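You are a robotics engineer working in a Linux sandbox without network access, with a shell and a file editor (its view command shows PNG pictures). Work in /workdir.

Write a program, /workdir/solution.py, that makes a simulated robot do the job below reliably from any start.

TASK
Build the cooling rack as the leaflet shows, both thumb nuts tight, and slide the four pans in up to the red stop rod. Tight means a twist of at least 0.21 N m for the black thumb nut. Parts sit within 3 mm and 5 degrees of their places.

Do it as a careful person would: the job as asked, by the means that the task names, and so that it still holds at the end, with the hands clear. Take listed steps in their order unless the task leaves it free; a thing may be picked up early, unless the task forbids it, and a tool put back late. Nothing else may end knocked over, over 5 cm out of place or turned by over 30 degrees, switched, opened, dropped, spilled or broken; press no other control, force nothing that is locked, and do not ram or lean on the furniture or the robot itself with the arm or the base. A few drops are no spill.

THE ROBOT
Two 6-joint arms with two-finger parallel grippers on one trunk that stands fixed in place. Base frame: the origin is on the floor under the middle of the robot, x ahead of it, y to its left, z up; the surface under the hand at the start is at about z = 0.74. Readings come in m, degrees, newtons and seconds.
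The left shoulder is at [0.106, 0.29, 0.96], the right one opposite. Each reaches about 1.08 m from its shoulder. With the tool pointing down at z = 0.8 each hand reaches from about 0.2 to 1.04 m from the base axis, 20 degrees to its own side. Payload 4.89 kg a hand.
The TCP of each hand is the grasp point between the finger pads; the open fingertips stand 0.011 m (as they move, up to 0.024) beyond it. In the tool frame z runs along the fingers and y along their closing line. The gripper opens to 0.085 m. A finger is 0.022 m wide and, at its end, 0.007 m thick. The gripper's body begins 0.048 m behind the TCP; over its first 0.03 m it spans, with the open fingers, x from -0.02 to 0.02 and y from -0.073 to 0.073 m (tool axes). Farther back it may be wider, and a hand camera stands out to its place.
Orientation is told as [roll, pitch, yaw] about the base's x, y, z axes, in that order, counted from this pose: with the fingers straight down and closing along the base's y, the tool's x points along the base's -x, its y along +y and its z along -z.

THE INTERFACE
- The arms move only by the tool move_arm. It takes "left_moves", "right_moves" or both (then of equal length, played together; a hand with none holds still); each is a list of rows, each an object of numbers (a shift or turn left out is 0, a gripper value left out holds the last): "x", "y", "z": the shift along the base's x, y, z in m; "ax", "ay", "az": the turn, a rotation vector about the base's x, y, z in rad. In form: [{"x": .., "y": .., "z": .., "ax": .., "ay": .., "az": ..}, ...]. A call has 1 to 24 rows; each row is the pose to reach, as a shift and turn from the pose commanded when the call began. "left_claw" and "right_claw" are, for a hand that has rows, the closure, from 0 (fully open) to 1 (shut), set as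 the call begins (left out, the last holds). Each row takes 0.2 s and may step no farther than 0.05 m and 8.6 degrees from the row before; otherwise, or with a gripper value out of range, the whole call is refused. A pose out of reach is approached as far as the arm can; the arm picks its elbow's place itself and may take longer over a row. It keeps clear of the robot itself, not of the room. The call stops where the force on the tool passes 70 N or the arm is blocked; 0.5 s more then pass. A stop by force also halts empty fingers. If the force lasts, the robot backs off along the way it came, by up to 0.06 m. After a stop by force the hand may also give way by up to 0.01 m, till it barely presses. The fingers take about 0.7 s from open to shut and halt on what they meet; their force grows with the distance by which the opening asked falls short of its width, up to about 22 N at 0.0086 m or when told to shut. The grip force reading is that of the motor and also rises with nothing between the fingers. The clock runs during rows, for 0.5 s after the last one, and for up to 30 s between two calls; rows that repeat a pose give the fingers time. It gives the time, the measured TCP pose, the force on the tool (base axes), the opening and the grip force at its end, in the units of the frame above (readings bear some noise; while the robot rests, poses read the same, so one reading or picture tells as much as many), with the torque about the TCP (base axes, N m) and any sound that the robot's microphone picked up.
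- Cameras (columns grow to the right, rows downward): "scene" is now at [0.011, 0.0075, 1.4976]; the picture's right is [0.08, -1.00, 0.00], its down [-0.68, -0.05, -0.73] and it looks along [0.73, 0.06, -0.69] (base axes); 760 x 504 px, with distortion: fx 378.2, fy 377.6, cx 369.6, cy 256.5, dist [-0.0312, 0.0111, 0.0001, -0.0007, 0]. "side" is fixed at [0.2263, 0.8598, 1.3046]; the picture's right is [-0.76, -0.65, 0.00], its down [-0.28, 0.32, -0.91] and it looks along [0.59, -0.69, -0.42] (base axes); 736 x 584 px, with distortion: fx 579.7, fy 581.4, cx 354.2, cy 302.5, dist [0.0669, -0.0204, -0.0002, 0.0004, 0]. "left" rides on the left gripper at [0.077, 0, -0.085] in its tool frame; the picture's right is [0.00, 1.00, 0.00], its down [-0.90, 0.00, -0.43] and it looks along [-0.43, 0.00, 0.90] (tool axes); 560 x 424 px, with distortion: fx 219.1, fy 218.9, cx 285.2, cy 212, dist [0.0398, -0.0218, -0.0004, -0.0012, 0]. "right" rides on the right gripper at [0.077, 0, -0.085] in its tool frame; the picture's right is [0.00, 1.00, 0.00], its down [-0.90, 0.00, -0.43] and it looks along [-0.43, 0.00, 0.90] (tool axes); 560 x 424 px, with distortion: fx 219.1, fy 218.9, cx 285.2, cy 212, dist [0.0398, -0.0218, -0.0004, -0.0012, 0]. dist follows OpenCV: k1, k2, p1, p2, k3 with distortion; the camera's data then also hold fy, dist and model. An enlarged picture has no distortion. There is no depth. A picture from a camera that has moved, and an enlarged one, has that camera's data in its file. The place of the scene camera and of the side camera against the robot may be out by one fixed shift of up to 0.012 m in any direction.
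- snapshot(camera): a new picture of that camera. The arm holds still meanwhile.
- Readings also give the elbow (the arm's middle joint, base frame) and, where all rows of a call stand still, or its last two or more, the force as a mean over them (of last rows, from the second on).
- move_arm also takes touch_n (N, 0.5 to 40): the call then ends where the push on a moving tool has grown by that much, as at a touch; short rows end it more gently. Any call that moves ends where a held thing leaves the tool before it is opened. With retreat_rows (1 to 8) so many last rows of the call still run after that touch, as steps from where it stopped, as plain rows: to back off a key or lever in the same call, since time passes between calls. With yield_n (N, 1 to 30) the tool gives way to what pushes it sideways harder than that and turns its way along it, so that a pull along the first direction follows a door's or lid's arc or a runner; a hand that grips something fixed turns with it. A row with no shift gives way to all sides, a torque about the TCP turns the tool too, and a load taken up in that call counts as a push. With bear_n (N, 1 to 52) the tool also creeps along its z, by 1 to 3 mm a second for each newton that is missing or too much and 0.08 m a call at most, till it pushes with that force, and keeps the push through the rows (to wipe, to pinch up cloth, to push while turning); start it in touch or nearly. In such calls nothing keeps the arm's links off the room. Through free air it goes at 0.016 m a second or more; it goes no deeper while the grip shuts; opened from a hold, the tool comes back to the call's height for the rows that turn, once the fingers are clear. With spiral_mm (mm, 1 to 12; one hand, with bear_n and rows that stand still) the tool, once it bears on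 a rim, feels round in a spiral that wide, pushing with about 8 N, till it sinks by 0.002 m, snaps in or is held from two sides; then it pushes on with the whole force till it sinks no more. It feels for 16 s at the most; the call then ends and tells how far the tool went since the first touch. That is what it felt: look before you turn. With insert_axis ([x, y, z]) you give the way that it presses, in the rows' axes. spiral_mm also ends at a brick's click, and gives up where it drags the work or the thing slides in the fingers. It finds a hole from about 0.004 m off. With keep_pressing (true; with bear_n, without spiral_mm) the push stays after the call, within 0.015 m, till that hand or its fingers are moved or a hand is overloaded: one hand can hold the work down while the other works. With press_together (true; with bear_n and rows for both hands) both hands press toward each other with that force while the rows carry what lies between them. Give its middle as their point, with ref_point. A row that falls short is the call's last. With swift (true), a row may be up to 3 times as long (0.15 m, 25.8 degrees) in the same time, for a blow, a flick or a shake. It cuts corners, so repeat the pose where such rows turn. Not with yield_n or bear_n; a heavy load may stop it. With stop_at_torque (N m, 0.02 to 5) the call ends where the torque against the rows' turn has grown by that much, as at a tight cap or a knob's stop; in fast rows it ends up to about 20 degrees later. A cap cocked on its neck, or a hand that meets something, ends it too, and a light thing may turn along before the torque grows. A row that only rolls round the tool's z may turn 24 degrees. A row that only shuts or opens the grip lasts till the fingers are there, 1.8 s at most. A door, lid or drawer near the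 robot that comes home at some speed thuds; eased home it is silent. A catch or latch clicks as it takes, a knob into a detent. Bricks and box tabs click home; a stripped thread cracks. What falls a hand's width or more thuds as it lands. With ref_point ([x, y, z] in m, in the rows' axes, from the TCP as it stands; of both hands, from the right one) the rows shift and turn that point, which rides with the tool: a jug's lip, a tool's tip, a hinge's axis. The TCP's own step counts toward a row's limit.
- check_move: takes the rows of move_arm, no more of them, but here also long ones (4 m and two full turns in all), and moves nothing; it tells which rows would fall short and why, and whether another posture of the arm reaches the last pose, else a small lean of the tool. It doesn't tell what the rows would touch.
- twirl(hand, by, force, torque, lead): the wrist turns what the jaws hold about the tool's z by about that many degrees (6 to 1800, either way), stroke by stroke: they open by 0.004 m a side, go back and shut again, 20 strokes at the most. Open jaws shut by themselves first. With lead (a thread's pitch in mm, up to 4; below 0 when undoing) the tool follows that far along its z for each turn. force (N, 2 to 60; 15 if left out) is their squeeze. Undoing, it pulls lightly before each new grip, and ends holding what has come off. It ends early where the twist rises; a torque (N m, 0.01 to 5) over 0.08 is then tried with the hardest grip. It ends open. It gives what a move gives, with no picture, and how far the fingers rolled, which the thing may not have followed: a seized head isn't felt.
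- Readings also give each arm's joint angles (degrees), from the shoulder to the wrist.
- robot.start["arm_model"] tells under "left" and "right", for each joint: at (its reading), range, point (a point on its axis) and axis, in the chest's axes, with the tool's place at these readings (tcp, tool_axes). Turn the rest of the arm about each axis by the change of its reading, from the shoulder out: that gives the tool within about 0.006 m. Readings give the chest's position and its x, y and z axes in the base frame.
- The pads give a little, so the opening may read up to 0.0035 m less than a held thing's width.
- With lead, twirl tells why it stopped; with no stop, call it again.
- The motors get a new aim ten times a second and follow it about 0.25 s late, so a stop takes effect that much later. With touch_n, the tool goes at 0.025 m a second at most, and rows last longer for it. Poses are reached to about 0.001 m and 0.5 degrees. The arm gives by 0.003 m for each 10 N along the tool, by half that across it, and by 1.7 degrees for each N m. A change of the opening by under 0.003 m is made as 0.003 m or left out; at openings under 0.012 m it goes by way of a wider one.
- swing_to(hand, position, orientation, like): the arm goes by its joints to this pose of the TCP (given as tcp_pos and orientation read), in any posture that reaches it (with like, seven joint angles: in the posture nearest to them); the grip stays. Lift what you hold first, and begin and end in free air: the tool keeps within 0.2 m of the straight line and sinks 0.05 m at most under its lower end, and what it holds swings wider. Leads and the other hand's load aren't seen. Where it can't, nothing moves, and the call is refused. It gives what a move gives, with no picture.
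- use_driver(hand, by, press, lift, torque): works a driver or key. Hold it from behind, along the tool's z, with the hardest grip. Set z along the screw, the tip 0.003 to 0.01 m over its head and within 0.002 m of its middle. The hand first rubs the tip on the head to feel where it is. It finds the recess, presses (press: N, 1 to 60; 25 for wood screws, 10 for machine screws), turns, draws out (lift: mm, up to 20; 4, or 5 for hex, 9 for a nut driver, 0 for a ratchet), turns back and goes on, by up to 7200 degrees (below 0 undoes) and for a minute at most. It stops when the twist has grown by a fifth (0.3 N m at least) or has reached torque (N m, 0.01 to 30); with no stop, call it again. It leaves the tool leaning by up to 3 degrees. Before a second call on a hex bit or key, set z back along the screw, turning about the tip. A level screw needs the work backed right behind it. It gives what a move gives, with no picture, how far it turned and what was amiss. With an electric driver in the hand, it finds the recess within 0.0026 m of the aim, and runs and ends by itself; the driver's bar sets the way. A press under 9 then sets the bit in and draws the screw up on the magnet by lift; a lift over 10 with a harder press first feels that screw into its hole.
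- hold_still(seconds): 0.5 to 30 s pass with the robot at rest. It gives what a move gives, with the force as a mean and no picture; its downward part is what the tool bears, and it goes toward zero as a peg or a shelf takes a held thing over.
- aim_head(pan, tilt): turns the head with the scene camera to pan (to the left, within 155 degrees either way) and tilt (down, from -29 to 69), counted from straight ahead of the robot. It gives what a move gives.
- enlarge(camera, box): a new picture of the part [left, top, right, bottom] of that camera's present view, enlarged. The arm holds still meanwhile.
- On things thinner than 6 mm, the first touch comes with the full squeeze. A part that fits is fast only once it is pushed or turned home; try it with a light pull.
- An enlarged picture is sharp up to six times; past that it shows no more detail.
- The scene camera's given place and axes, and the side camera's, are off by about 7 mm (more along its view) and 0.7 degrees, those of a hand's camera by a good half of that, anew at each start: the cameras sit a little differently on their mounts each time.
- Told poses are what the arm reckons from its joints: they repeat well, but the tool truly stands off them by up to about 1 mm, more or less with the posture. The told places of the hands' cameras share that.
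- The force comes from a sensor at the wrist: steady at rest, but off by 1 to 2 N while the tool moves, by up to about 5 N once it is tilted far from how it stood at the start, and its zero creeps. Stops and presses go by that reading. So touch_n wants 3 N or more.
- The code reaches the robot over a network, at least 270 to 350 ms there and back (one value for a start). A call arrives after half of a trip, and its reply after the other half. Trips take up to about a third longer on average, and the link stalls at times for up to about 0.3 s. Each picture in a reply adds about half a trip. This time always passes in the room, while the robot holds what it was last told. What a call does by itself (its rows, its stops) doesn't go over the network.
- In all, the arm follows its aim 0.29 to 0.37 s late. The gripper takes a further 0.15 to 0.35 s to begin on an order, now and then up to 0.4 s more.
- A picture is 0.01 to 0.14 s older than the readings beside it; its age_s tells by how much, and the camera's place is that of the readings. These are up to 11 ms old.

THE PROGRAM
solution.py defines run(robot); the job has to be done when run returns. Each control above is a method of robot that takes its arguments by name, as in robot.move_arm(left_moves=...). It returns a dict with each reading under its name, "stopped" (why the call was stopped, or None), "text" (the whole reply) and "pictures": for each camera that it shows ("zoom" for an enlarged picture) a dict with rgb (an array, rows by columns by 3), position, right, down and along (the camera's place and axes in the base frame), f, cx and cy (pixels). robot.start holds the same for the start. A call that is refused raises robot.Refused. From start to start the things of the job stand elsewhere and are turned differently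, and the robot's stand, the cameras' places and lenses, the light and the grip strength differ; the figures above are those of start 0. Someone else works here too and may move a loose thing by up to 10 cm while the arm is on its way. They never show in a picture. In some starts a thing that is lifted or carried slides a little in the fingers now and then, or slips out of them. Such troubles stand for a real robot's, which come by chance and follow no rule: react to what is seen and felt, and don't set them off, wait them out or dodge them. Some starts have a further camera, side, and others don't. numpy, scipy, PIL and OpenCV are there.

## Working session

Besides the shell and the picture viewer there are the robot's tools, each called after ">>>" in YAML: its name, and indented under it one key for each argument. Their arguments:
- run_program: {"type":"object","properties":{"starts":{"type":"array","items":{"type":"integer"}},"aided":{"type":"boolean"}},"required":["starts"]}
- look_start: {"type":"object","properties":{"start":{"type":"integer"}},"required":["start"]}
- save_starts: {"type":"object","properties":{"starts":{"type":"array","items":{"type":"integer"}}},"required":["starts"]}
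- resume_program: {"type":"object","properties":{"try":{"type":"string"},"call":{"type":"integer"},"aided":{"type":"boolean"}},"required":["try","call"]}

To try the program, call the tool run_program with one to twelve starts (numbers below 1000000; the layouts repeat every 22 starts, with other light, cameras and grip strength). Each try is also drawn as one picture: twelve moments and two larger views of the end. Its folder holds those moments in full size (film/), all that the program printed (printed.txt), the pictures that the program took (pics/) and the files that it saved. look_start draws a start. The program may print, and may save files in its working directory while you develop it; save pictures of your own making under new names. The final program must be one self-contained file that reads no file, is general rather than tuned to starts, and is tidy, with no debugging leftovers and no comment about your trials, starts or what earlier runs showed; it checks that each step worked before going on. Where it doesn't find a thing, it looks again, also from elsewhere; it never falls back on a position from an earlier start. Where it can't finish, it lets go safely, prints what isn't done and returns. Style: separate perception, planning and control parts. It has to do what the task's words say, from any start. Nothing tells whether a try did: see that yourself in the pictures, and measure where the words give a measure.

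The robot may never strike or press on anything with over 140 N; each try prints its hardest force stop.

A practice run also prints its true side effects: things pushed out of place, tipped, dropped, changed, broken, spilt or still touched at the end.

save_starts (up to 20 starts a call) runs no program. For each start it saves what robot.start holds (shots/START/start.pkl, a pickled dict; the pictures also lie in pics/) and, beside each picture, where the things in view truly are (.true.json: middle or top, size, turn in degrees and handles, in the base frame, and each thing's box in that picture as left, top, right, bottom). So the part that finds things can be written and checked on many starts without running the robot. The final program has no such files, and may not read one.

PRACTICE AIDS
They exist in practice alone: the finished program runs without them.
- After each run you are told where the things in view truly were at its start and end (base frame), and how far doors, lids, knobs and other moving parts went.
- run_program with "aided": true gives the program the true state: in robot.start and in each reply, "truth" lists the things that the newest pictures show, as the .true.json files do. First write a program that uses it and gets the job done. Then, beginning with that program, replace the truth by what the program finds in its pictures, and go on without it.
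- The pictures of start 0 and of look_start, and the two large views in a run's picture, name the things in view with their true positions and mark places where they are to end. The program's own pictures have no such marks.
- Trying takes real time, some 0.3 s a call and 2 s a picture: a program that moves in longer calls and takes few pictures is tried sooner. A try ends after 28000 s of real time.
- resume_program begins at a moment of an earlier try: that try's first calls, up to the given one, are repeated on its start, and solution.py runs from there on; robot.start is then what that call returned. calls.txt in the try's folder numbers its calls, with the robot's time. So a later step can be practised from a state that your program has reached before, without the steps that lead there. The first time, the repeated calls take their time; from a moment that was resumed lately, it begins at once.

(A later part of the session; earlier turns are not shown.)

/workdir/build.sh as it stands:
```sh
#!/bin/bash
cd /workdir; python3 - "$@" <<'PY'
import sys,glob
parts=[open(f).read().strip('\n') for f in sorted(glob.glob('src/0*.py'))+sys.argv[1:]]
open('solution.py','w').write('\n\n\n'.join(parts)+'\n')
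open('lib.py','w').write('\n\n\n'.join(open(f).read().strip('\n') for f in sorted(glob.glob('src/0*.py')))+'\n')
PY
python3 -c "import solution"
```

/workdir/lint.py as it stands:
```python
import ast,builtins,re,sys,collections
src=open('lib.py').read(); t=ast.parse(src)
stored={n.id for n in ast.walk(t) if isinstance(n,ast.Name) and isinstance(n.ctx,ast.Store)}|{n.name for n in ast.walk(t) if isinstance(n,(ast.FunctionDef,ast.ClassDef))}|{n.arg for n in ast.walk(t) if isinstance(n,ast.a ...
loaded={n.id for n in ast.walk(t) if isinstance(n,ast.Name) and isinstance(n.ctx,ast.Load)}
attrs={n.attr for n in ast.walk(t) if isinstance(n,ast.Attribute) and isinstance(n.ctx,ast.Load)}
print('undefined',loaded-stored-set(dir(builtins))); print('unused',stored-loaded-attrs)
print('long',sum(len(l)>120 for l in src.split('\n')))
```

```bash
cd /workdir && cut -c1-170 runs/030_start79/trace.txt | head -100
```

```text
[113 310s] ===== right thumb nut
[115 310s] scene stage skipped
[116 317s]  mv r 20  [1.0569, -0.1819, 0.9005] [0.1, -30.1, 13.2] F [-1.7, 0.4, 0.6] M [-0.07, -0.26, -0.06] w 0.04 0.0
[117 317s] fit_fallen ('nut', 48, array([1069, -189,  755]), 'tilt 124 merit 0.53') 0.63/114 0.65/114 0.63/115 0.56/113 0.59/116 0.65/113 0.56/110 0.63/115 0.55/112
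[118 328s]  mv r 20  [0.3998, -0.7599, 1.0001] [0.0, 0.1, 0.2] F [0.6, 0.1, -0.2] M [0.0, 0.07, 0.0] w 0.04 0.1
[119 328s] fit_fallen ('nut', 45, array([1076,   47,  754]), 'tilt 155 merit 0.00') 0.00/0 0.00/0 0.00/0 0.00/7 0.00/7 0.00/0 0.00/0 0.00/0 0.00/0
[120 334s]  mv r 16  [0.8562, -0.2588, 0.8944] [0.1, -14.8, 11.4] F [-1.6, -0.7, 1.2] M [0.07, -0.24, -0.03] w 0.04 0.1
[121 334s] fit_fallen ('nut', 44, array([ 841, -261,  758]), 'tilt 59 merit 0.83') 0.98/109 0.98/108 0.98/109 0.90/110 0.73/115 0.95/114 0.75/114 0.94/114 0.75/115
[121 334s] survey le[1114 -394  872] ba[870 -50 750] ho[763 404 750] nu[ 841 -261  758] nu[ 768 -555  747] pa[ 676 -252  750] pa[685 106 750] pa[933 201 750] pa[ 890 -287
[121 334s] next_leg (np.float64(14.6), 'right', 16, 'seat') 
[121 334s] next_leg (np.float64(3.9), 'right', 1, 'seat') 
[121 334s] next_leg (np.float64(14.6), 'right', 16, 'seat') 
[122 366s]  mv r 6  [0.8552, -0.2959, 0.8305] [26.6, -18.4, 38.2] F [0.2, -0.9, -0.8] M [0.2, 0.06, 0.05] w 0.04 0.1
[123 366s] locate ('nut', array([-0.1, -0.7,  0.8,  2. , -3.3, -1.7])) 0.91/111 0.97/112
[124 368s]  mv r 1  [0.8504, -0.3001, 0.8303] [26.5, -21.6, 37.2] F [0.3, -0.8, -0.8] M [0.22, 0.07, 0.05] w 0.04 0.0
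[125 368s] locate ('nut', array([-0.2,  0.5, -0.5, -1.7,  3.2,  1.8])) 0.88/113 0.93/113
[126 370s]  mv r 1  [0.8547, -0.2966, 0.8303] [26.8, -18.5, 38.6] F [-0.2, -1.3, -0.7] M [0.25, 0.01, 0.0] w 0.04 0.0
[127 370s] locate ('nut', array([ 0.2, -0. ,  0.1,  0.1, -0.1, -0.2])) 0.95/112
[128 374s]  mv r 5 {'touch_n': 6} [0.8513, -0.2652, 0.7801] [26.9, -18.4, 38.0] F [-0.4, -1.5, -1.1] M [0.29, -0.05, -0.05] w 0.04 0.0
[129 375s]  mv r 1  [0.8514, -0.2647, 0.7801] [26.9, -18.4, 38.0] F [-0.5, -1.7, -1.1] M [0.33, -0.06, -0.04] w 0.0277 21.5
[130 375s] regard ('nut', 'toolframe', array([ 0.3,  0.6,  0.4, -0.1,  0.6,  0.3]), array([-0.4,  0. ,  0.7]), '0.97') 0.91/103 0.91/103
[131 378s]  mv r 7  [0.8566, -0.2648, 0.8143] [26.9, -18.4, 38.0] F [0.2, -1.6, -0.9] M [0.27, 0.05, 0.02] w 0.0277 22.0
[132 383s]  mv r 17  [0.8446, -0.1575, 1.0025] [-2.6, -75.5, 17.2] F [-2.8, 0.3, 0.8] M [-0.08, -0.1, -0.15] w 0.0 17.7 heard: thud stopped in row 17 (right hand): the he
[133 384s]  mv r 1  [0.8445, -0.1572, 1.0026] [-2.5, -75.6, 17.2] F [-3.1, 0.1, 0.6] M [-0.05, -0.13, -0.11] w 0.0382 0.0
[134 387s]  mv r 6  [0.788, -0.172, 1.0176] [-2.5, -75.6, 17.2] F [-3.4, -0.6, 1.0] M [-0.05, -0.08, -0.05] w 0.0382 0.1
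[134 387s] install raised ['0.94/114', '0.75/115', '0.91/111', '0.97/112', '0.88/113', '0.93/113', '0.95/112', '0.91/103', '0.91/103']
[134 387s] ## Trying again: the nut slipped out of the fingers.
[134 387s] ===== right thumb nut
[135 391s]  mv r 16  [0.3996, -0.7591, 0.9998] [0.1, -0.1, -0.2] F [0.1, 0.1, -0.6] M [-0.03, 0.01, -0.01] w 0.0382 0.0
[137 391s] scene stage skipped
[138 398s]  mv r 18  [0.8843, -0.1461, 1.0844] [-0.1, -14.9, 18.6] F [-1.0, 0.2, -0.6] M [-0.06, -0.19, -0.03] w 0.0382 0.0
[139 398s] fit_fallen ('nut', 1, array([ 852, -154,  968]), 'tilt 1 merit 0.20') 0.55/110 0.53/111 0.56/111 0.56/108 0.54/112 0.50/112 0.42/144 0.50/112 0.43/144
[140 402s]  mv r 6  [1.0472, -0.1795, 0.9089] [0.2, -30.0, 13.6] F [-1.6, 0.5, 0.4] M [-0.1, -0.24, -0.09] w 0.0382 0.1
[141 402s] fit_fallen ('nut', 50, array([1069, -191,  754]), 'tilt 124 merit 0.50') 0.61/114 0.58/113 0.62/115 0.55/112 0.57/107 0.57/108 0.61/113 0.58/113 0.57/108
[142 409s]  mv r 4  [0.9368, -0.2717, 0.8856] [-0.3, -15.0, 9.6] F [-0.7, 0.1, 1.0] M [-0.03, -0.1, 0.0] w 0.0382 0.0
[143 409s] fit_fallen ('nut', 44, array([ 922, -277,  750]), 'tilt 180 merit 0.80') 0.85/142 0.87/142 0.85/143 0.78/99 0.67/131 0.72/108 0.61/139 0.87/143 0.90/111
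[143 409s] survey le[1114 -394  872] ba[870 -50 750] ho[763 404 750] nu[ 922 -277  750] nu[ 768 -555  747] pa[ 676 -252  750] pa[685 106 750] pa[933 201 750] pa[ 890 -287
[143 409s] next_leg (np.float64(19.2), 'right', 8, 'table') 
[143 409s] next_leg (np.float64(3.9), 'right', 1, 'seat') 
[143 409s] next_leg (np.float64(19.2), 'right', 8, 'table') 
[144 421s]  mv r 4  [0.8688, -0.2802, 0.8132] [0.0, -45.0, 2.8] F [-1.9, 0.9, 0.7] M [-0.12, -0.21, -0.15] w 0.0407 0.1
[145 421s] locate ('nut', array([-0.3,  0.5,  1.8, -0.1, -0. ,  0. ])) 0.92/144
[146 425s]  mv r 5 {'touch_n': 6} [0.9102, -0.2783, 0.771] [-0.1, -44.9, 2.8] F [-2.6, 0.8, 1.5] M [-0.13, -0.23, -0.12] w 0.0407 0.0
[147 427s]  mv r 1  [0.9102, -0.2782, 0.7713] [-0.1, -44.9, 2.8] F [-2.5, 0.9, 1.5] M [-0.16, -0.25, -0.14] w 0.0259 21.6
[148 427s] regard ('nut', 'toolframe', array([-0.4, -0.1, -0.3, -0.3,  0. ,  0.3]), array([-0.1,  0. ,  0.2]), '0.95') 0.95/95
[149 430s]  mv r 6  [0.9103, -0.2782, 0.8061] [-0.1, -44.9, 2.8] F [-2.2, 0.8, 0.8] M [-0.12, -0.21, -0.12] w 0.0259 22.3
[150 434s]  mv r 16  [0.7826, -0.3898, 0.8371] [41.8, 2.5, -68.1] F [-2.4, 0.3, 0.2] M [-0.06, -0.31, -0.14] w 0.0259 21.1
[151 438s]  mv r 15  [0.6646, -0.4929, 0.8014] [-0.2, 44.9, -134.9] F [-1.9, 0.1, 0.1] M [-0.03, -0.25, -0.13] w 0.0259 22.2
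[152 438s] regard ('nut', 'toolframe', array([-0.1,  0. ,  0.2, -0.4, -0. ,  0.4]), array([-0.1,  0. ,  0.2]), '0.99') 0.99/93
[153 440s]  mv r 2 {'touch_n': 6} [0.6651, -0.4929, 0.787] [-0.2, 44.9, -134.4] F [-2.0, -0.1, 0.1] M [-0.01, -0.23, -0.12] w 0.0259 22.1
[154 443s]  mv r 11 {'touch_n': 4} [0.6652, -0.493, 0.7667] [-0.2, 45.1, -134.3] F [-2.5, 0.6, 2.8] M [0.06, -0.31, -0.1] w 0.0259 21.3
[155 444s]  mv r 1  [0.665, -0.493, 0.7656] [-0.2, 45.1, -134.3] F [-1.6, 0.0, 0.4] M [-0.02, -0.2, -0.08] w 0.04 0.1
[156 447s]  mv r 6  [0.6358, -0.524, 0.8079] [0.0, 45.2, -133.8] F [-2.1, -0.5, 0.5] M [0.01, -0.24, -0.13] w 0.04 0.0
[156 447s] next_leg (np.float64(6.0), 'right', 3, 'seat') 
[157 450s]  mv r 14  [0.6849, -0.4743, 0.8079] [-9.9, 1.5, -40.0] F [0.3, 0.0, -1.3] M [-0.03, 0.07, -0.02] w 0.04 0.1
[158 454s]  mv r 14  [0.7297, -0.4286, 0.7914] [0.0, 60.0, 44.8] F [2.7, -1.2, -2.2] M [-0.13, 0.51, -0.34] w 0.04 0.1
[159 454s] locate ('nut', array([ 0.5,  0.2, -0.2, -0.2,  0.2, -0.2])) 0.98/112
[160 458s]  mv r 5 {'touch_n': 6} [0.6929, -0.4655, 0.7618] [0.5, 60.3, 45.2] F [3.2, -0.2, -1.2] M [-0.21, 0.54, -0.3] w 0.0403 0.1
[161 460s]  mv r 1  [0.6933, -0.4654, 0.7623] [0.3, 60.4, 45.1] F [2.8, -0.8, 1.2] M [-0.22, 0.55, -0.33] w 0.0259 21.9
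[162 460s] regard ('nut', 'toolframe', array([-0.3,  0.3, -0.2,  0. ,  0.1, -0. ]), array([-0.4,  0. ,  0.5]), '0.99') 0.99/72
[163 463s]  mv r 6  [0.6931, -0.4653, 0.7968] [0.4, 60.3, 45.2] F [3.7, -0.7, -3.2] M [-0.23, 0.61, -0.42] w 0.0259 21.8
[164 466s]  mv r 13  [0.8611, -0.2782, 0.8216] [16.8, 5.3, 72.3] F [1.2, -0.7, -1.1] M [0.1, 0.24, -0.02] w 0.0259 21.5
[165 470s]  mv r 13  [0.8605, -0.1584, 1.0055] [-0.1, -30.1, 90.2] F [-0.5, -1.2, -1.0] M [0.24, -0.08, 0.0] w 0.0259 21.7
[166 470s] regard ('nut', 'toolframe', array([-0. ,  0. ,  0.1, -0. , -0.1,  0. ]), array([-0.4,  0. ,  0.5]), '0.99') 0.99/72
[166 470s] rack_in [-0.3 -0.1  0.2 -0.1 -0.1  0.1] 0.74/414 0.74/414
[167 472s]  mv r 1 {'touch_n': 6} [0.8601, -0.1587, 0.9976] [-0.1, -30.1, 90.3] F [-0.8, -0.8, -0.6] M [0.15, -0.1, -0.03] w 0.0259 22.0
[168 475s]  mv r 9 {'touch_n': 4} [0.8596, -0.1587, 0.9881] [-0.1, -29.6, 90.3] F [-0.5, -1.0, 0.0] M [0.12, -0.08, 0.01] w 0.0259 21.9 stopped in row 9 (right hand): the
[169 477s]  mv r 4 {'touch_n': 11} [0.8595, -0.1591, 0.988] [-0.2, -29.9, 89.9] F [-0.6, -1.3, -0.1] M [0.2, -0.04, -0.02] w 0.0259 21.6 stopped in row 4 (right hand): th
[170 477s] regard ('nut', 'toolframe', array([-0.1,  0. ,  0. ,  0. ,  0.2, -0. ]), array([-0.4,  0. ,  0.5]), '0.99') 0.99/72
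[170 477s] press_home ('nut', np.True_, 'h=6.9') 0.99/72
[171 479s]  mv r 1  [0.8599, -0.1581, 0.988] [-0.2, -29.9, 89.9] F [-0.4, -1.5, -0.4] M [0.25, -0.04, 0.0] w 0.0403 0.1
[172 481s]  mv r 6  [0.8594, -0.188, 1.0403] [-0.2, -29.9, 89.9] F [-0.5, -0.3, -0.7] M [0.12, -0.05, -0.02] w 0.0403 0.1
[173 481s] rack_in [-0.5 -0.   0.1 -0.1 -0.1  0.1] 0.84/535 0.84/535
[173 481s] misfit ('nut', array([-0.1, -0.7, -0.2, -0.2, -0.1, -0.1])) 1.00/112 0.84/535 0.84/535
[173 481s] ## The right thumb nut is tight at 0.00 N m.
[174 486s]  mv r 17  [0.4003, -0.7605, 0.9994] [0.2, 0.0, 0.0] F [0.1, -0.1, -0.3] M [0.0, 0.02, -0.01] w 0.0403 0.1
[176 486s] survey le[1114 -394  872] ba[870 -50 750] ho[763 404 750] nu[ 768 -555  747] pa[ 676 -252  750] pa[685 106 750] pa[933 201 750] pa[ 890 -287  750] 1.00/134 0.8
[176 486s] ## The rack is built and the four pans are in.
```

```bash
cd /workdir && ./build.sh && rm -f trace.txt && python lint.py && cp solution.py keep/solution031.py && rm -rf keep/src031 && cp -r src keep/src031 && grep -n "pickle\|open(\|truth\|RESUME\|Proxy" solution.py; wc -l solution.py; tail -5 solution.py
```

```text
undefined set()
unused {'__init__', '_'}
long 0
2401 solution.py
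            self.stand_clear()


def run(robot):
    Job(robot).perform()
```

>>> run_program:
  starts: [100,101,102,103,104,105,106,107,108,109,110,111]

```text
start 100: the program ran to its end; ended at 893 s after 378 calls; force stops 0; side effects: none; picture: runs/031_start100/film.png
truly, at the start (base frame, m): side frame middle [0.87, 0.365, 0.857], turned -82.0 degrees; side frame middle [0.878, 0.305, 0.857], turned -82.0 degrees; red stop rod middle [0.755, 0.319, 0.838], turned 8.0 degrees; wooden top bar middle [0.664, -0.606, 0.754], turned 102.0 degrees; black bun pan middle [0.691, -0.4, 0.75], turned 178.0 degrees; silver bun pan middle [0.934, -0.36, 0.75], turned -127.0 degrees; black bun pan middle [0.875, 0.17, 0.75], turned 0.0 degrees; silver bun pan middle [0.693, 0.106, 0.75], turned 85.0 degrees; black thumb nut middle [0.797, -0.54, 0.747], turned 156.0 degrees; black thumb nut middle [0.762, -0.268, 0.747], turned -57.0 degrees; blue rack base middle [0.87, -0.1, 0.75], turned -90.0 degrees; wooden frame holder middle [0.839, 0.331, 0.751], turned -82.0 degrees
truly, at the end (base frame, m): side frame middle [0.86, -0.006, 0.855], turned -90.0 degrees; side frame middle [0.86, -0.194, 0.855], turned 90.0 degrees; red stop rod middle [0.933, -0.1, 0.836], turned -43.0 degrees; wooden top bar middle [0.859, -0.099, 0.959], turned -90.0 degrees; black bun pan middle [0.861, -0.101, 0.8], turned -90.0 degrees; silver bun pan middle [0.862, -0.101, 0.914], turned -90.0 degrees; black bun pan middle [0.861, -0.1, 0.876], turned 90.0 degrees; silver bun pan middle [0.861, -0.1, 0.838], turned 90.0 degrees; black thumb nut middle [0.86, 0.0, 0.96], turned -179.0 degrees; black thumb nut middle [0.86, -0.2, 0.96], turned -75.0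 degrees
The right side frame is in place.
The left side frame is in place.
The stop rod is in place.
The top bar is in place.
The right thumb nut is tight at 0.37 N m.
The left thumb nut is tight at 0.37 N m.
The lower black pan is in place.
Trying again: the pan slipped out of the fingers.
The lower silver pan is in place.
The upper black pan is in place.
The upper silver pan is in place.
The rack is built and the four pans are in.

start 101: the program ran to its end; ended at 866 s after 364 calls; force stops 0; side effects: none; picture: runs/031_start101/film.png
truly, at the start (base frame, m): side frame middle [0.798, 0.435, 0.857], turned -89.0 degrees; side frame middle [0.799, 0.375, 0.857], turned -89.0 degrees; red stop rod middle [0.678, 0.403, 0.838], turned 1.0 degrees; wooden top bar middle [0.743, -0.432, 0.754], turned 8.0 degrees; black bun pan middle [0.676, -0.252, 0.75], turned -85.0 degrees; silver bun pan middle [0.89, -0.287, 0.75], turned -91.0 degrees; black bun pan middle [0.933, 0.202, 0.75], turned -84.0 degrees; silver bun pan middle [0.685, 0.107, 0.75], turned -76.0 degrees; black thumb nut middle [0.768, -0.555, 0.747], turned 92.0 degrees; black thumb nut middle [0.842, -0.541, 0.747], turned -1.0 degrees; wooden frame holder middle [0.763, 0.405, 0.751], turned -89.0 degrees
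truly, at the end (base frame, m): side frame middle [0.86, 0.044, 0.855], turned -90.0 degrees; side frame middle [0.86, -0.144, 0.855], turned 90.0 degrees; red stop rod middle [0.933, -0.05, 0.836], turned -44.0 degrees; wooden top bar middle [0.86, -0.05, 0.959], turned 90.0 degrees; black bun pan middle [0.861, -0.049, 0.8], turned -90.0 degrees; silver bun pan middle [0.861, -0.05, 0.914], turned -90.0 degrees; black bun pan middle [0.86, -0.049, 0.876], turned -90.0 degrees; silver bun pan middle [0.861, -0.049, 0.838], turned -90.0 degrees; black thumb nut middle [0.86, 0.05, 0.96], turned 121.0 degrees; black thumb nut middle [0.86, -0.15, 0.96], turned 15.0 degrees
The right side frame is in place.
The left side frame is in place.
The stop rod is in place.
The top bar is in place.
The right thumb nut is tight at 0.31 N m.
The left thumb nut is tight at 0.31 N m.
The lower black pan is in place.
The lower silver pan is in place.
The upper black pan is in place.
The upper silver pan is in place.
The rack is built and the four pans are in.

start 102: the program ran to its end; ended at 869 s after 367 calls; force stops 0; side effects: none; picture: runs/031_start102/film.png
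truly, at the start (base frame, m): side frame middle [0.902, 0.446, 0.857], turned -74.0 degrees; side frame middle [0.918, 0.388, 0.857], turned -74.0 degrees; red stop rod middle [0.794, 0.385, 0.838], turned 16.0 degrees; wooden top bar middle [0.918, -0.46, 0.754], turned -171.0 degrees; black bun pan middle [0.707, -0.292, 0.75], turned -87.0 degrees; silver bun pan middle [0.916, -0.276, 0.75], turned -172.0 degrees; black bun pan middle [0.915, 0.229, 0.75], turned 1.0 degrees; silver bun pan middle [0.684, 0.109, 0.75], turned -98.0 degrees; black thumb nut middle [0.735, -0.504, 0.747], turned -70.0 degrees; black thumb nut middle [0.967, -0.523, 0.747], turned 178.0 degrees; blue rack base middle [0.87, -0.05, 0.75], turned -90.0 degrees
truly, at the end (base frame, m): side frame middle [0.859, 0.044, 0.855], turned -90.0 degrees; side frame middle [0.86, -0.144, 0.855], turned 90.0 degrees; red stop rod middle [0.933, -0.05, 0.836], turned 3.0 degrees; wooden top bar middle [0.859, -0.05, 0.959], turned -90.0 degrees; black bun pan middle [0.861, -0.049, 0.876], turned -90.0 degrees; silver bun pan middle [0.861, -0.049, 0.914], turned 90.0 degrees; black bun pan middle [0.861, -0.05, 0.8], turned 90.0 degrees; silver bun pan middle [0.862, -0.051, 0.838], turned -90.0 degrees; black thumb nut middle [0.86, -0.15, 0.96], turned -60.0 degrees; black thumb nut middle [0.86, 0.05, 0.96], turned -148.0 degrees
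The right side frame is in place.
The left side frame is in place.
The stop rod is in place.
The top bar is in place.
The right thumb nut is tight at 0.35 N m.
The left thumb nut is tight at 0.29 N m.
The lower black pan is in place.
The lower silver pan is in place.
The upper black pan is in place.
The upper silver pan is in place.
The rack is built and the four pans are in.

start 103: the program ran to its end; ended at 962 s after 402 calls; force stops 0; side effects: none; picture: runs/031_start103/film.png
truly, at the start (base frame, m): side frame middle [0.928, 0.361, 0.857], turned -96.0 degrees; side frame middle [0.922, 0.302, 0.857], turned -96.0 degrees; red stop rod middle [0.806, 0.345, 0.838], turned -6.0 degrees; wooden top bar middle [0.859, -0.543, 0.754], turned 3.0 degrees; black bun pan middle [0.686, -0.249, 0.75], turned 105.0 degrees; silver bun pan middle [0.896, -0.349, 0.75], turned -104.0 degrees; black bun pan middle [0.892, 0.148, 0.75], turned -83.0 degrees; silver bun pan middle [0.707, 0.142, 0.75], turned -86.0 degrees; black thumb nut middle [0.773, -0.465, 0.747], turned 124.0 degrees; black thumb nut middle [0.775, -0.61, 0.747], turned -172.0 degrees; blue rack base middle [0.87, -0.1, 0.75], turned -90.0 degrees
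truly, at the end (base frame, m): side frame middle [0.86, -0.006, 0.855], turned -90.0 degrees; side frame middle [0.86, -0.194, 0.855], turned 90.0 degrees; red stop rod middle [0.933, -0.1, 0.836], turned -13.0 degrees; wooden top bar middle [0.86, -0.1, 0.959], turned 91.0 degrees; black bun pan middle [0.861, -0.1, 0.8], turned 90.0 degrees; silver bun pan middle [0.861, -0.101, 0.838], turned -90.0 degrees; black bun pan middle [0.86, -0.099, 0.876], turned -90.0 degrees; silver bun pan middle [0.861, -0.099, 0.914], turned -90.0 degrees; black thumb nut middle [0.86, -0.2, 0.96], turned 119.0 degrees; black thumb nut middle [0.86, 0.0, 0.96], turned -128.0 degrees
The right side frame is in place.
Trying again: the frame slipped out of the fingers.
The left side frame is in place.
The stop rod is in place.
Trying again: the bar no longer lies as it was seen.
The top bar is in place.
The right thumb nut is tight at 0.37 N m.
The left thumb nut is tight at 0.33 N m.
The lower black pan is in place.
The lower silver pan is in place.
The upper black pan is in place.
Trying again: the pan slipped out of the fingers.
The upper silver pan is in place.
The rack is built and the four pans are in.

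start 104: the program ran to its end; ended at 897 s after 399 calls; force stops 0; side effects: none; picture: runs/031_start104/film.png
truly, at the start (base frame, m): side frame middle [0.819, 0.359, 0.857], turned -59.0 degrees; side frame middle [0.85, 0.308, 0.857], turned -59.0 degrees; red stop rod middle [0.731, 0.273, 0.838], turned 31.0 degrees; wooden top bar middle [0.787, -0.544, 0.754], turned 1.0 degrees; black bun pan middle [0.763, -0.395, 0.75], turned -95.0 degrees; silver bun pan middle [0.968, -0.418, 0.75], turned -89.0 degrees; black bun pan middle [0.983, 0.096, 0.75], turned -94.0 degrees; silver bun pan middle [0.746, 0.094, 0.75], turned -94.0 degrees; black thumb nut middle [0.794, -0.718, 0.747], turned 39.0 degrees; black thumb nut middle [0.892, -0.6, 0.747], turned 42.0 degrees
truly, at the end (base frame, m): side frame middle [0.911, -0.056, 0.855], turned -90.0 degrees; side frame middle [0.91, -0.244, 0.855], turned 90.0 degrees; red stop rod middle [0.983, -0.15, 0.836], turned -13.0 degrees; wooden top bar middle [0.91, -0.151, 0.959], turned 90.0 degrees; black bun pan middle [0.911, -0.151, 0.8], turned -90.0 degrees; silver bun pan middle [0.912, -0.15, 0.914], turned -90.0 degrees; black bun pan middle [0.911, -0.15, 0.876], turned -90.0 degrees; silver bun pan middle [0.912, -0.151, 0.838], turned -90.0 degrees; black thumb nut middle [0.911, -0.05, 0.96], turned 60.0 degrees; black thumb nut middle [0.91, -0.25, 0.96], turned 43.0 degrees
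The right side frame is in place.
The left side frame is in place.
The stop rod is in place.
The top bar is in place.
The right thumb nut is tight at 0.36 N m.
The left thumb nut is tight at 0.41 N m.
The lower black pan is in place.
The lower silver pan is in place.
The upper black pan is in place.
The upper silver pan is in place.
The rack is built and the four pans are in.

start 105: the program ran to its end; ended at 902 s after 383 calls; force stops 0; side effects: none; picture: runs/031_start105/film.png
truly, at the start (base frame, m): side frame middle [0.821, 0.391, 0.857], turned -107.0 degrees; side frame middle [0.803, 0.334, 0.857], turned -107.0 degrees; red stop rod middle [0.697, 0.398, 0.838], turned -17.0 degrees; wooden top bar middle [0.79, -0.508, 0.754], turned 21.0 degrees; black bun pan middle [0.693, -0.292, 0.75], turned -101.0 degrees; silver bun pan middle [0.893, -0.343, 0.75], turned 172.0 degrees; black bun pan middle [0.959, 0.172, 0.75], turned -1.0 degrees; silver bun pan middle [0.685, 0.172, 0.75], turned -87.0 degrees; black thumb nut middle [0.64, -0.532, 0.747], turned 78.0 degrees; black thumb nut middle [0.842, -0.607, 0.747], turned 81.0 degrees; wooden frame holder middle [0.779, 0.373, 0.751], turned -107.0 degrees
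truly, at the end (base frame, m): side frame middle [0.86, -0.006, 0.855], turned -90.0 degrees; side frame middle [0.86, -0.194, 0.855], turned 90.0 degrees; red stop rod middle [0.933, -0.1, 0.837], turned -75.0 degrees; wooden top bar middle [0.86, -0.1, 0.959], turned 90.0 degrees; black bun pan middle [0.862, -0.1, 0.8], turned -90.0 degrees; silver bun pan middle [0.861, -0.1, 0.838], turned 90.0 degrees; black bun pan middle [0.862, -0.1, 0.876], turned 90.0 degrees; silver bun pan middle [0.862, -0.1, 0.914], turned -90.0 degrees; black thumb nut middle [0.86, -0.2, 0.96], turned 94.0 degrees; black thumb nut middle [0.86, 0.0, 0.96], turned 126.0 degrees
The right side frame is in place.
The left side frame is in place.
The stop rod is in place.
The top bar is in place.
The right thumb nut is tight at 0.31 N m.
The left thumb nut is tight at 0.36 N m.
The lower black pan is in place.
Trying again: the fingers did not close on the pan alone.
The lower silver pan is in place.
The upper black pan is in place.
The upper silver pan is in place.
The rack is built and the four pans are in.

start 106: the program ran to its end; ended at 919 s after 383 calls; force stops 0; side effects: none; picture: runs/031_start106/film.png
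truly, at the start (base frame, m): side frame middle [0.888, 0.537, 0.857], turned -106.0 degrees; side frame middle [0.871, 0.48, 0.857], turned -106.0 degrees; red stop rod middle [0.764, 0.543, 0.838], turned -16.0 degrees; wooden top bar middle [0.711, -0.249, 0.754], turned -143.0 degrees; black bun pan middle [0.688, -0.026, 0.75], turned -88.0 degrees; silver bun pan middle [0.91, -0.214, 0.75], turned 95.0 degrees; black bun pan middle [1.011, 0.295, 0.75], turned -33.0 degrees; silver bun pan middle [0.694, 0.28, 0.75], turned -96.0 degrees; black thumb nut middle [0.794, -0.525, 0.747], turned 73.0 degrees; black thumb nut middle [0.865, -0.41, 0.747], turned -122.0 degrees; blue rack base middle [0.87, 0.05, 0.75], turned -90.0 degrees
truly, at the end (base frame, m): side frame middle [0.86, 0.144, 0.855], turned -90.0 degrees; side frame middle [0.86, -0.044, 0.855], turned 90.0 degrees; red stop rod middle [0.933, 0.05, 0.836], turned -29.0 degrees; wooden top bar middle [0.859, 0.051, 0.959], turned -90.0 degrees; black bun pan middle [0.861, 0.05, 0.8], turned -90.0 degrees; silver bun pan middle [0.862, 0.05, 0.914], turned 90.0 degrees; black bun pan middle [0.861, 0.05, 0.876], turned -90.0 degrees; silver bun pan middle [0.861, 0.05, 0.838], turned -90.0 degrees; black thumb nut middle [0.86, 0.15, 0.96], turned 100.0 degrees; black thumb nut middle [0.86, -0.05, 0.96], turned -107.0 degrees
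The right side frame is in place.
The left side frame is in place.
The stop rod is in place.
The top bar is in place.
The right thumb nut is tight at 0.31 N m.
The left thumb nut is tight at 0.36 N m.
The lower black pan is in place.
The lower silver pan is in place.
The upper black pan is in place.
The upper silver pan is in place.
The rack is built and the four pans are in.

start 107: the program ran to its end; ended at 843 s after 354 calls; force stops 0; side effects: none; picture: runs/031_start107/film.png
truly, at the start (base frame, m): side frame middle [0.764, 0.476, 0.857], turned -91.0 degrees; side frame middle [0.763, 0.416, 0.857], turned -91.0 degrees; red stop rod middle [0.644, 0.449, 0.838], turned -1.0 degrees; wooden top bar middle [0.716, -0.462, 0.754], turned 34.0 degrees; black bun pan middle [0.702, -0.245, 0.75], turned -91.0 degrees; silver bun pan middle [0.945, -0.205, 0.75], turned 0.0 degrees; black bun pan middle [0.943, 0.266, 0.75], turned 83.0 degrees; silver bun pan middle [0.674, 0.175, 0.75], turned 91.0 degrees; black thumb nut middle [0.806, -0.219, 0.747], turned -176.0 degrees; black thumb nut middle [0.952, -0.39, 0.747], turned 37.0 degrees; wooden frame holder middle [0.729, 0.447, 0.751], turned -91.0 degrees; blue rack base middle [0.87, 0.0, 0.75], turned -90.0 degrees
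truly, at the end (base frame, m): side frame middle [0.86, 0.094, 0.855], turned -90.0 degrees; side frame middle [0.86, -0.094, 0.855], turned 90.0 degrees; red stop rod middle [0.933, 0.0, 0.836], turned -61.0 degrees; wooden top bar middle [0.86, 0.0, 0.959], turned 90.0 degrees; black bun pan middle [0.861, 0.001, 0.8], turned -90.0 degrees; silver bun pan middle [0.862, 0.0, 0.914], turned -90.0 degrees; black bun pan middle [0.861, 0.001, 0.876], turned 90.0 degrees; silver bun pan middle [0.861, -0.001, 0.838], turned 90.0 degrees; black thumb nut middle [0.86, -0.1, 0.96], turned 180.0 degrees; black thumb nut middle [0.86, 0.1, 0.96], turned 44.0 degrees
The right side frame is in place.
The left side frame is in place.
The stop rod is in place.
The top bar is in place.
The right thumb nut is tight at 0.34 N m.
The left thumb nut is tight at 0.36 N m.
The lower black pan is in place.
The lower silver pan is in place.
The upper black pan is in place.
The upper silver pan is in place.
The rack is built and the four pans are in.

start 108: the program ran to its end; ended at 968 s after 397 calls; force stops 0; side effects: none; picture: runs/031_start108/film.png
truly, at the start (base frame, m): side frame middle [0.889, 0.43, 0.857], turned -120.0 degrees; side frame middle [0.859, 0.378, 0.857], turned -120.0 degrees; red stop rod middle [0.771, 0.465, 0.838], turned -30.0 degrees; wooden top bar middle [0.792, -0.458, 0.754], turned 172.0 degrees; black bun pan middle [0.69, -0.201, 0.75], turned -90.0 degrees; silver bun pan middle [0.933, -0.3, 0.75], turned -92.0 degrees; black bun pan middle [0.897, 0.199, 0.75], turned 169.0 degrees; silver bun pan middle [0.692, 0.168, 0.75], turned -98.0 degrees; black thumb nut middle [0.802, -0.633, 0.747], turned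 24.0 degrees; black thumb nut middle [0.795, -0.566, 0.747], turned -112.0 degrees; wooden frame holder middle [0.844, 0.422, 0.751], turned -120.0 degrees
truly, at the end (base frame, m): side frame middle [0.86, 0.044, 0.855], turned -90.0 degrees; side frame middle [0.86, -0.144, 0.855], turned 90.0 degrees; red stop rod middle [0.933, -0.05, 0.836], turned -44.0 degrees; wooden top bar middle [0.86, -0.05, 0.959], turned -90.0 degrees; black bun pan middle [0.861, -0.05, 0.8], turned -90.0 degrees; silver bun pan middle [0.861, -0.049, 0.914], turned -90.0 degrees; black bun pan middle [0.861, -0.05, 0.876], turned -90.0 degrees; silver bun pan middle [0.862, -0.05, 0.838], turned -90.0 degrees; black thumb nut middle [0.86, 0.05, 0.96], turned 70.0 degrees; black thumb nut middle [0.86, -0.15, 0.96], turned -101.0 degrees
The right side frame is in place.
Trying again: the frame slipped out of the fingers.
The left side frame is in place.
The stop rod is in place.
The top bar is in place.
The right thumb nut is tight at 0.34 N m.
The left thumb nut is tight at 0.33 N m.
The lower black pan is in place.
The lower silver pan is in place.
The upper black pan is in place.
The upper silver pan is in place.
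The rack is built and the four pans are in.

start 109: the program ran to its end; ended at 996 s after 427 calls; force stops 0; side effects: none; picture: runs/031_start109/film.png
truly, at the start (base frame, m): side frame middle [0.932, 0.46, 0.857], turned -91.0 degrees; side frame middle [0.931, 0.4, 0.857], turned -91.0 degrees; red stop rod middle [0.811, 0.434, 0.838], turned -1.0 degrees; wooden top bar middle [0.895, -0.51, 0.754], turned -177.0 degrees; black bun pan middle [0.729, -0.305, 0.75], turned 9.0 degrees; silver bun pan middle [0.94, -0.344, 0.75], turned 101.0 degrees; black bun pan middle [0.966, 0.194, 0.75], turned -10.0 degrees; silver bun pan middle [0.69, 0.096, 0.75], turned -94.0 degrees; black thumb nut middle [0.916, -0.598, 0.747], turned 25.0 degrees; black thumb nut middle [0.829, -0.592, 0.747], turned -163.0 degrees
truly, at the end (base frame, m): side frame middle [0.86, 0.044, 0.855], turned -90.0 degrees; side frame middle [0.86, -0.144, 0.855], turned 90.0 degrees; red stop rod middle [0.933, -0.05, 0.836], turned -10.0 degrees; wooden top bar middle [0.86, -0.05, 0.959], turned -89.0 degrees; black bun pan middle [0.861, -0.05, 0.8], turned 90.0 degrees; silver bun pan middle [0.861, -0.051, 0.914], turned 90.0 degrees; black bun pan middle [0.861, -0.051, 0.876], turned -90.0 degrees; silver bun pan middle [0.861, -0.051, 0.838], turned -90.0 degrees; black thumb nut middle [0.86, 0.05, 0.96], turned 55.0 degrees; black thumb nut middle [0.86, -0.15, 0.96], turned -162.0 degrees
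The right side frame is in place.
The left side frame is in place.
The stop rod is in place.
The top bar is in place.
The right thumb nut is tight at 0.35 N m.
The left thumb nut is tight at 0.35 N m.
The lower black pan is in place.
The lower silver pan is in place.
Trying again: the pan slipped out of the fingers.
Trying again: the pan slipped out of the fingers.
The upper black pan is in place.
Trying again: the pan slipped out of the fingers.
The upper silver pan is in place.
The rack is built and the four pans are in.

start 110: the program ran to its end; ended at 881 s after 386 calls; force stops 0; side effects: none; picture: runs/031_start110/film.png
truly, at the start (base frame, m): side frame middle [0.91, 0.541, 0.857], turned -113.0 degrees; side frame middle [0.886, 0.485, 0.857], turned -113.0 degrees; red stop rod middle [0.788, 0.561, 0.838], turned -23.0 degrees; wooden top bar middle [0.796, -0.344, 0.754], turned -2.0 degrees; black bun pan middle [0.697, -0.132, 0.75], turned -84.0 degrees; silver bun pan middle [0.859, -0.212, 0.75], turned -94.0 degrees; black bun pan middle [0.936, 0.291, 0.75], turned -87.0 degrees; silver bun pan middle [0.74, 0.315, 0.75], turned -95.0 degrees; black thumb nut middle [0.887, -0.474, 0.747], turned 11.0 degrees; black thumb nut middle [0.791, -0.414, 0.747], turned 110.0 degrees
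truly, at the end (base frame, m): side frame middle [0.86, 0.144, 0.855], turned -91.0 degrees; side frame middle [0.86, -0.044, 0.855], turned 90.0 degrees; red stop rod middle [0.933, 0.05, 0.836], turned -45.0 degrees; wooden top bar middle [0.86, 0.049, 0.959], turned 90.0 degrees; black bun pan middle [0.861, 0.051, 0.8], turned -90.0 degrees; silver bun pan middle [0.861, 0.05, 0.838], turned -90.0 degrees; black bun pan middle [0.861, 0.05, 0.876], turned -90.0 degrees; silver bun pan middle [0.861, 0.05, 0.914], turned -90.0 degrees; black thumb nut middle [0.861, 0.15, 0.96], turned 33.0 degrees; black thumb nut middle [0.86, -0.05, 0.96], turned 122.0 degrees
The right side frame is in place.
The left side frame is in place.
The stop rod is in place.
The top bar is in place.
The right thumb nut is tight at 0.29 N m.
The left thumb nut is tight at 0.37 N m.
The lower black pan is in place.
Trying again: the pan no longer lies as it was seen.
The lower silver pan is in place.
The upper black pan is in place.
The upper silver pan is in place.
The rack is built and the four pans are in.

start 111: the program ran to its end; ended at 927 s after 403 calls; force stops 0; side effects: none; picture: runs/031_start111/film.png
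truly, at the start (base frame, m): side frame middle [0.854, 0.327, 0.857], turned -92.0 degrees; side frame middle [0.852, 0.267, 0.857], turned -92.0 degrees; red stop rod middle [0.733, 0.303, 0.838], turned -2.0 degrees; wooden top bar middle [0.879, -0.644, 0.754], turned 21.0 degrees; black bun pan middle [0.695, -0.318, 0.75], turned -95.0 degrees; silver bun pan middle [0.944, -0.419, 0.75], turned -115.0 degrees; black bun pan middle [0.968, 0.121, 0.75], turned -14.0 degrees; silver bun pan middle [0.691, 0.113, 0.75], turned -96.0 degrees; black thumb nut middle [0.808, -0.389, 0.747], turned 84.0 degrees; black thumb nut middle [0.764, -0.501, 0.747], turned 162.0 degrees; wooden frame holder middle [0.818, 0.299, 0.751], turned -92.0 degrees; blue rack base middle [0.87, -0.15, 0.75], turned -90.0 degrees
truly, at the end (base frame, m): side frame middle [0.86, -0.056, 0.855], turned -90.0 degrees; side frame middle [0.86, -0.244, 0.855], turned 90.0 degrees; red stop rod middle [0.933, -0.15, 0.836], turned -44.0 degrees; wooden top bar middle [0.86, -0.149, 0.959], turned 90.0 degrees; black bun pan middle [0.861, -0.151, 0.8], turned -90.0 degrees; silver bun pan middle [0.86, -0.15, 0.838], turned -90.0 degrees; black bun pan middle [0.861, -0.149, 0.876], turned -90.0 degrees; silver bun pan middle [0.861, -0.151, 0.914], turned -90.0 degrees; black thumb nut middle [0.86, -0.25, 0.96], turned 175.0 degrees; black thumb nut middle [0.86, -0.05, 0.96], turned 172.0 degrees
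The right side frame is in place.
The left side frame is in place.
The stop rod is in place.
The top bar is in place.
The right thumb nut is tight at 0.35 N m.
The left thumb nut is tight at 0.37 N m.
The lower black pan is in place.
The lower silver pan is in place.
Trying again: the pan no longer lies as it was seen.
The upper black pan is in place.
The upper silver pan is in place.
The rack is built and the four pans are in.
```

```bash
cd /workdir && cmp solution.py keep/solution031.py && ls runs/031_start103 && grep -c . runs/031_start103/calls.txt && sed -n 1,5p runs/031_start103/calls.txt | cut -c1-300; grep -il "thud\|crack" runs/031_start*/calls.txt; grep -i "thud\|crack\|left the tool" runs/031_start*/calls.txt | cut -c1-260
```

```text
calls.txt
film
film.png
pics
printed.txt
solution.py
402
1 2.7 s move_arm
2 7.5 s move_arm
3 7.8 s snapshot
4 8.4 s enlarge
5 9.0 s enlarge
```

View /workdir/runs/031_start103/film.png

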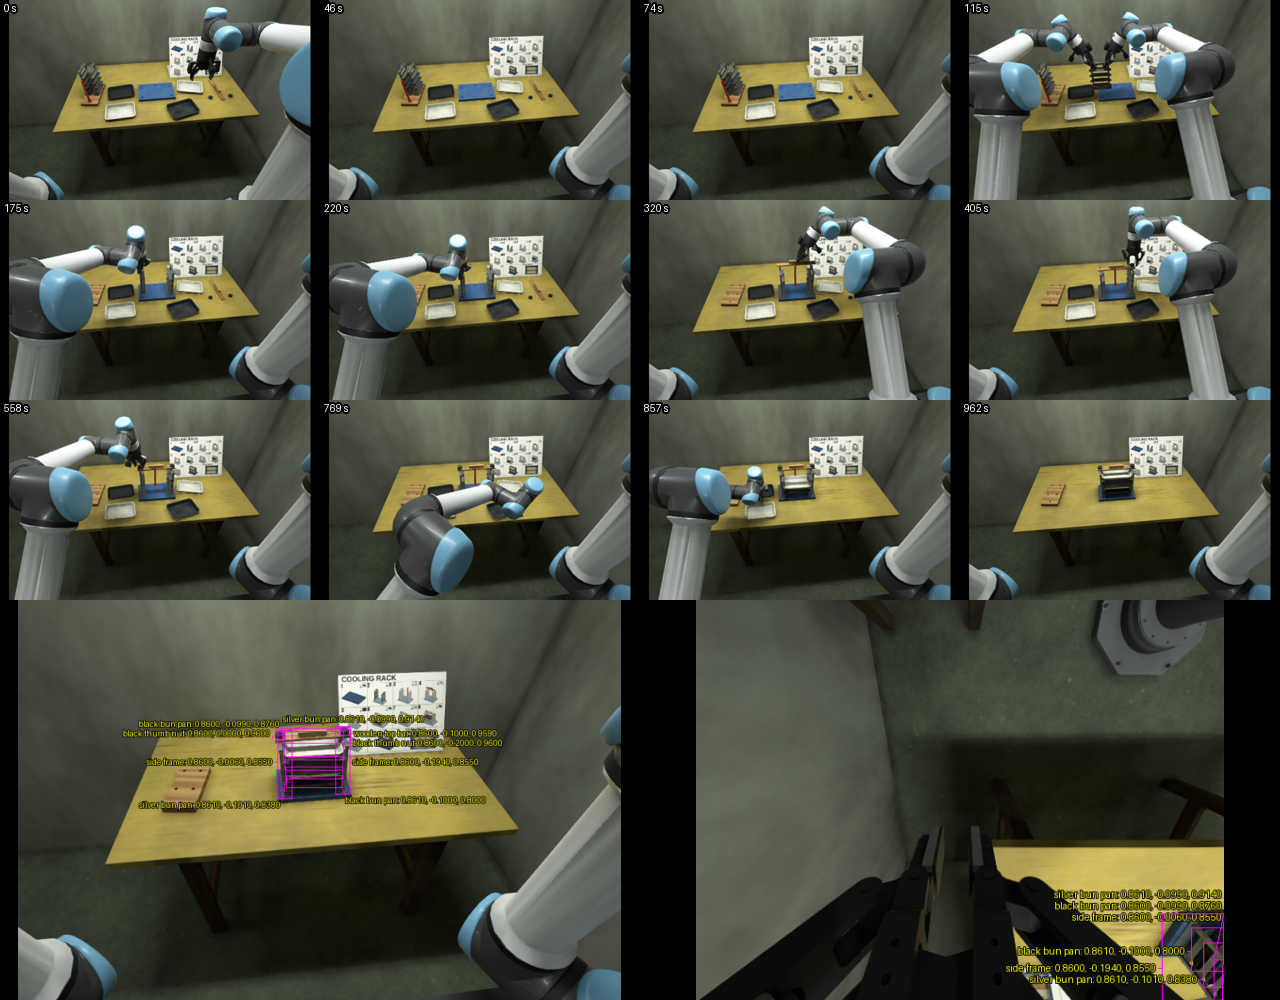

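View /workdir/runs/031_start109/film.png

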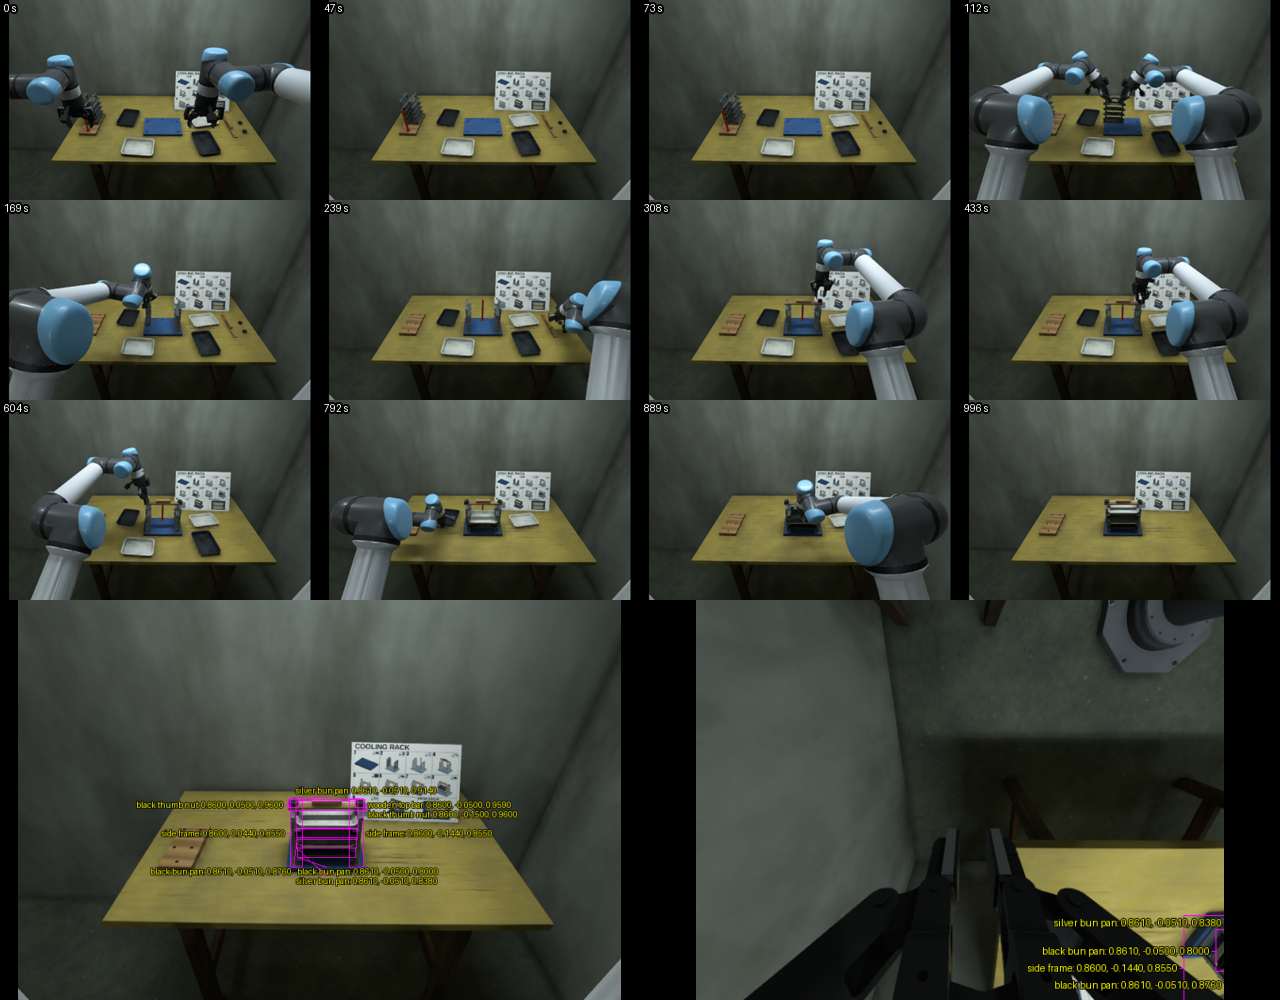

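```bash
cd /workdir && cmp solution.py runs/031_start111/solution.py && echo same_as_run && python lint.py && sed -n 1,22p solution.py && grep -niE "trial|debug|todo|truth|pickle|open\(|imwrite|np\.(load|save)|sleep|start [0-9]|layout" solution.py; grep -h "Trying again" runs/031_start*/printed.txt | sort | uniq -c; grep -ho "tight at [0-9.]*" runs/031_start*/printed.txt | sort | sed -n '1p;$p'
```

```text
same_as_run
undefined set()
unused {'_', '__init__'}
long 0
"""Builds the cooling rack of the leaflet and slides the four pans in."""
import contextlib
import copy
import itertools
import math
from collections import namedtuple
from functools import cached_property, partial
from operator import itemgetter

import cv2
import numpy as np
from scipy import ndimage
from scipy.optimize import least_squares
from scipy.spatial.distance import cdist
from scipy.spatial.transform import Rotation

# ======================================================================================
# Geometry: poses are 4 x 4 matrices, lengths are in metres, angles in degrees
# ======================================================================================

X, Y, Z = np.eye(3)
TOOL_DOWN = np.diag([-1.0, 1.0, -1.0, 1.0])
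678:        """For each trial step of the pose, the mean edge strength found under the shape's edges."""
730:    trials, blur = random.normal(size=(1500, 6)), extent / 4
733:        score = scan.support(trials @ spread.T, blur)
734:        best = trials[np.argsort(0.002 * np.sum(trials ** 2, axis=1) - score)[:60]]
737:        trials = np.vstack([best, np.repeat(best, 15, axis=0)
1423:        trials = np.stack([tools, backed(tools, STAND_OFF / 3), backed(tools), tools], axis=1)
1424:        trials[:, 3, :3, 3] += entries
1425:        posture = self.arms[hand].posture(trials.reshape(-1, 4, 4))
1430:            body = self.body(hand, trials[fine].reshape(-1, 4, 4), grasp.opening)
      1 Trying again: the bar no longer lies as it was seen.
      1 Trying again: the fingers did not close on the pan alone.
      2 Trying again: the frame slipped out of the fingers.
      2 Trying again: the pan no longer lies as it was seen.
      5 Trying again: the pan slipped out of the fingers.
tight at 0.29
tight at 0.41
```

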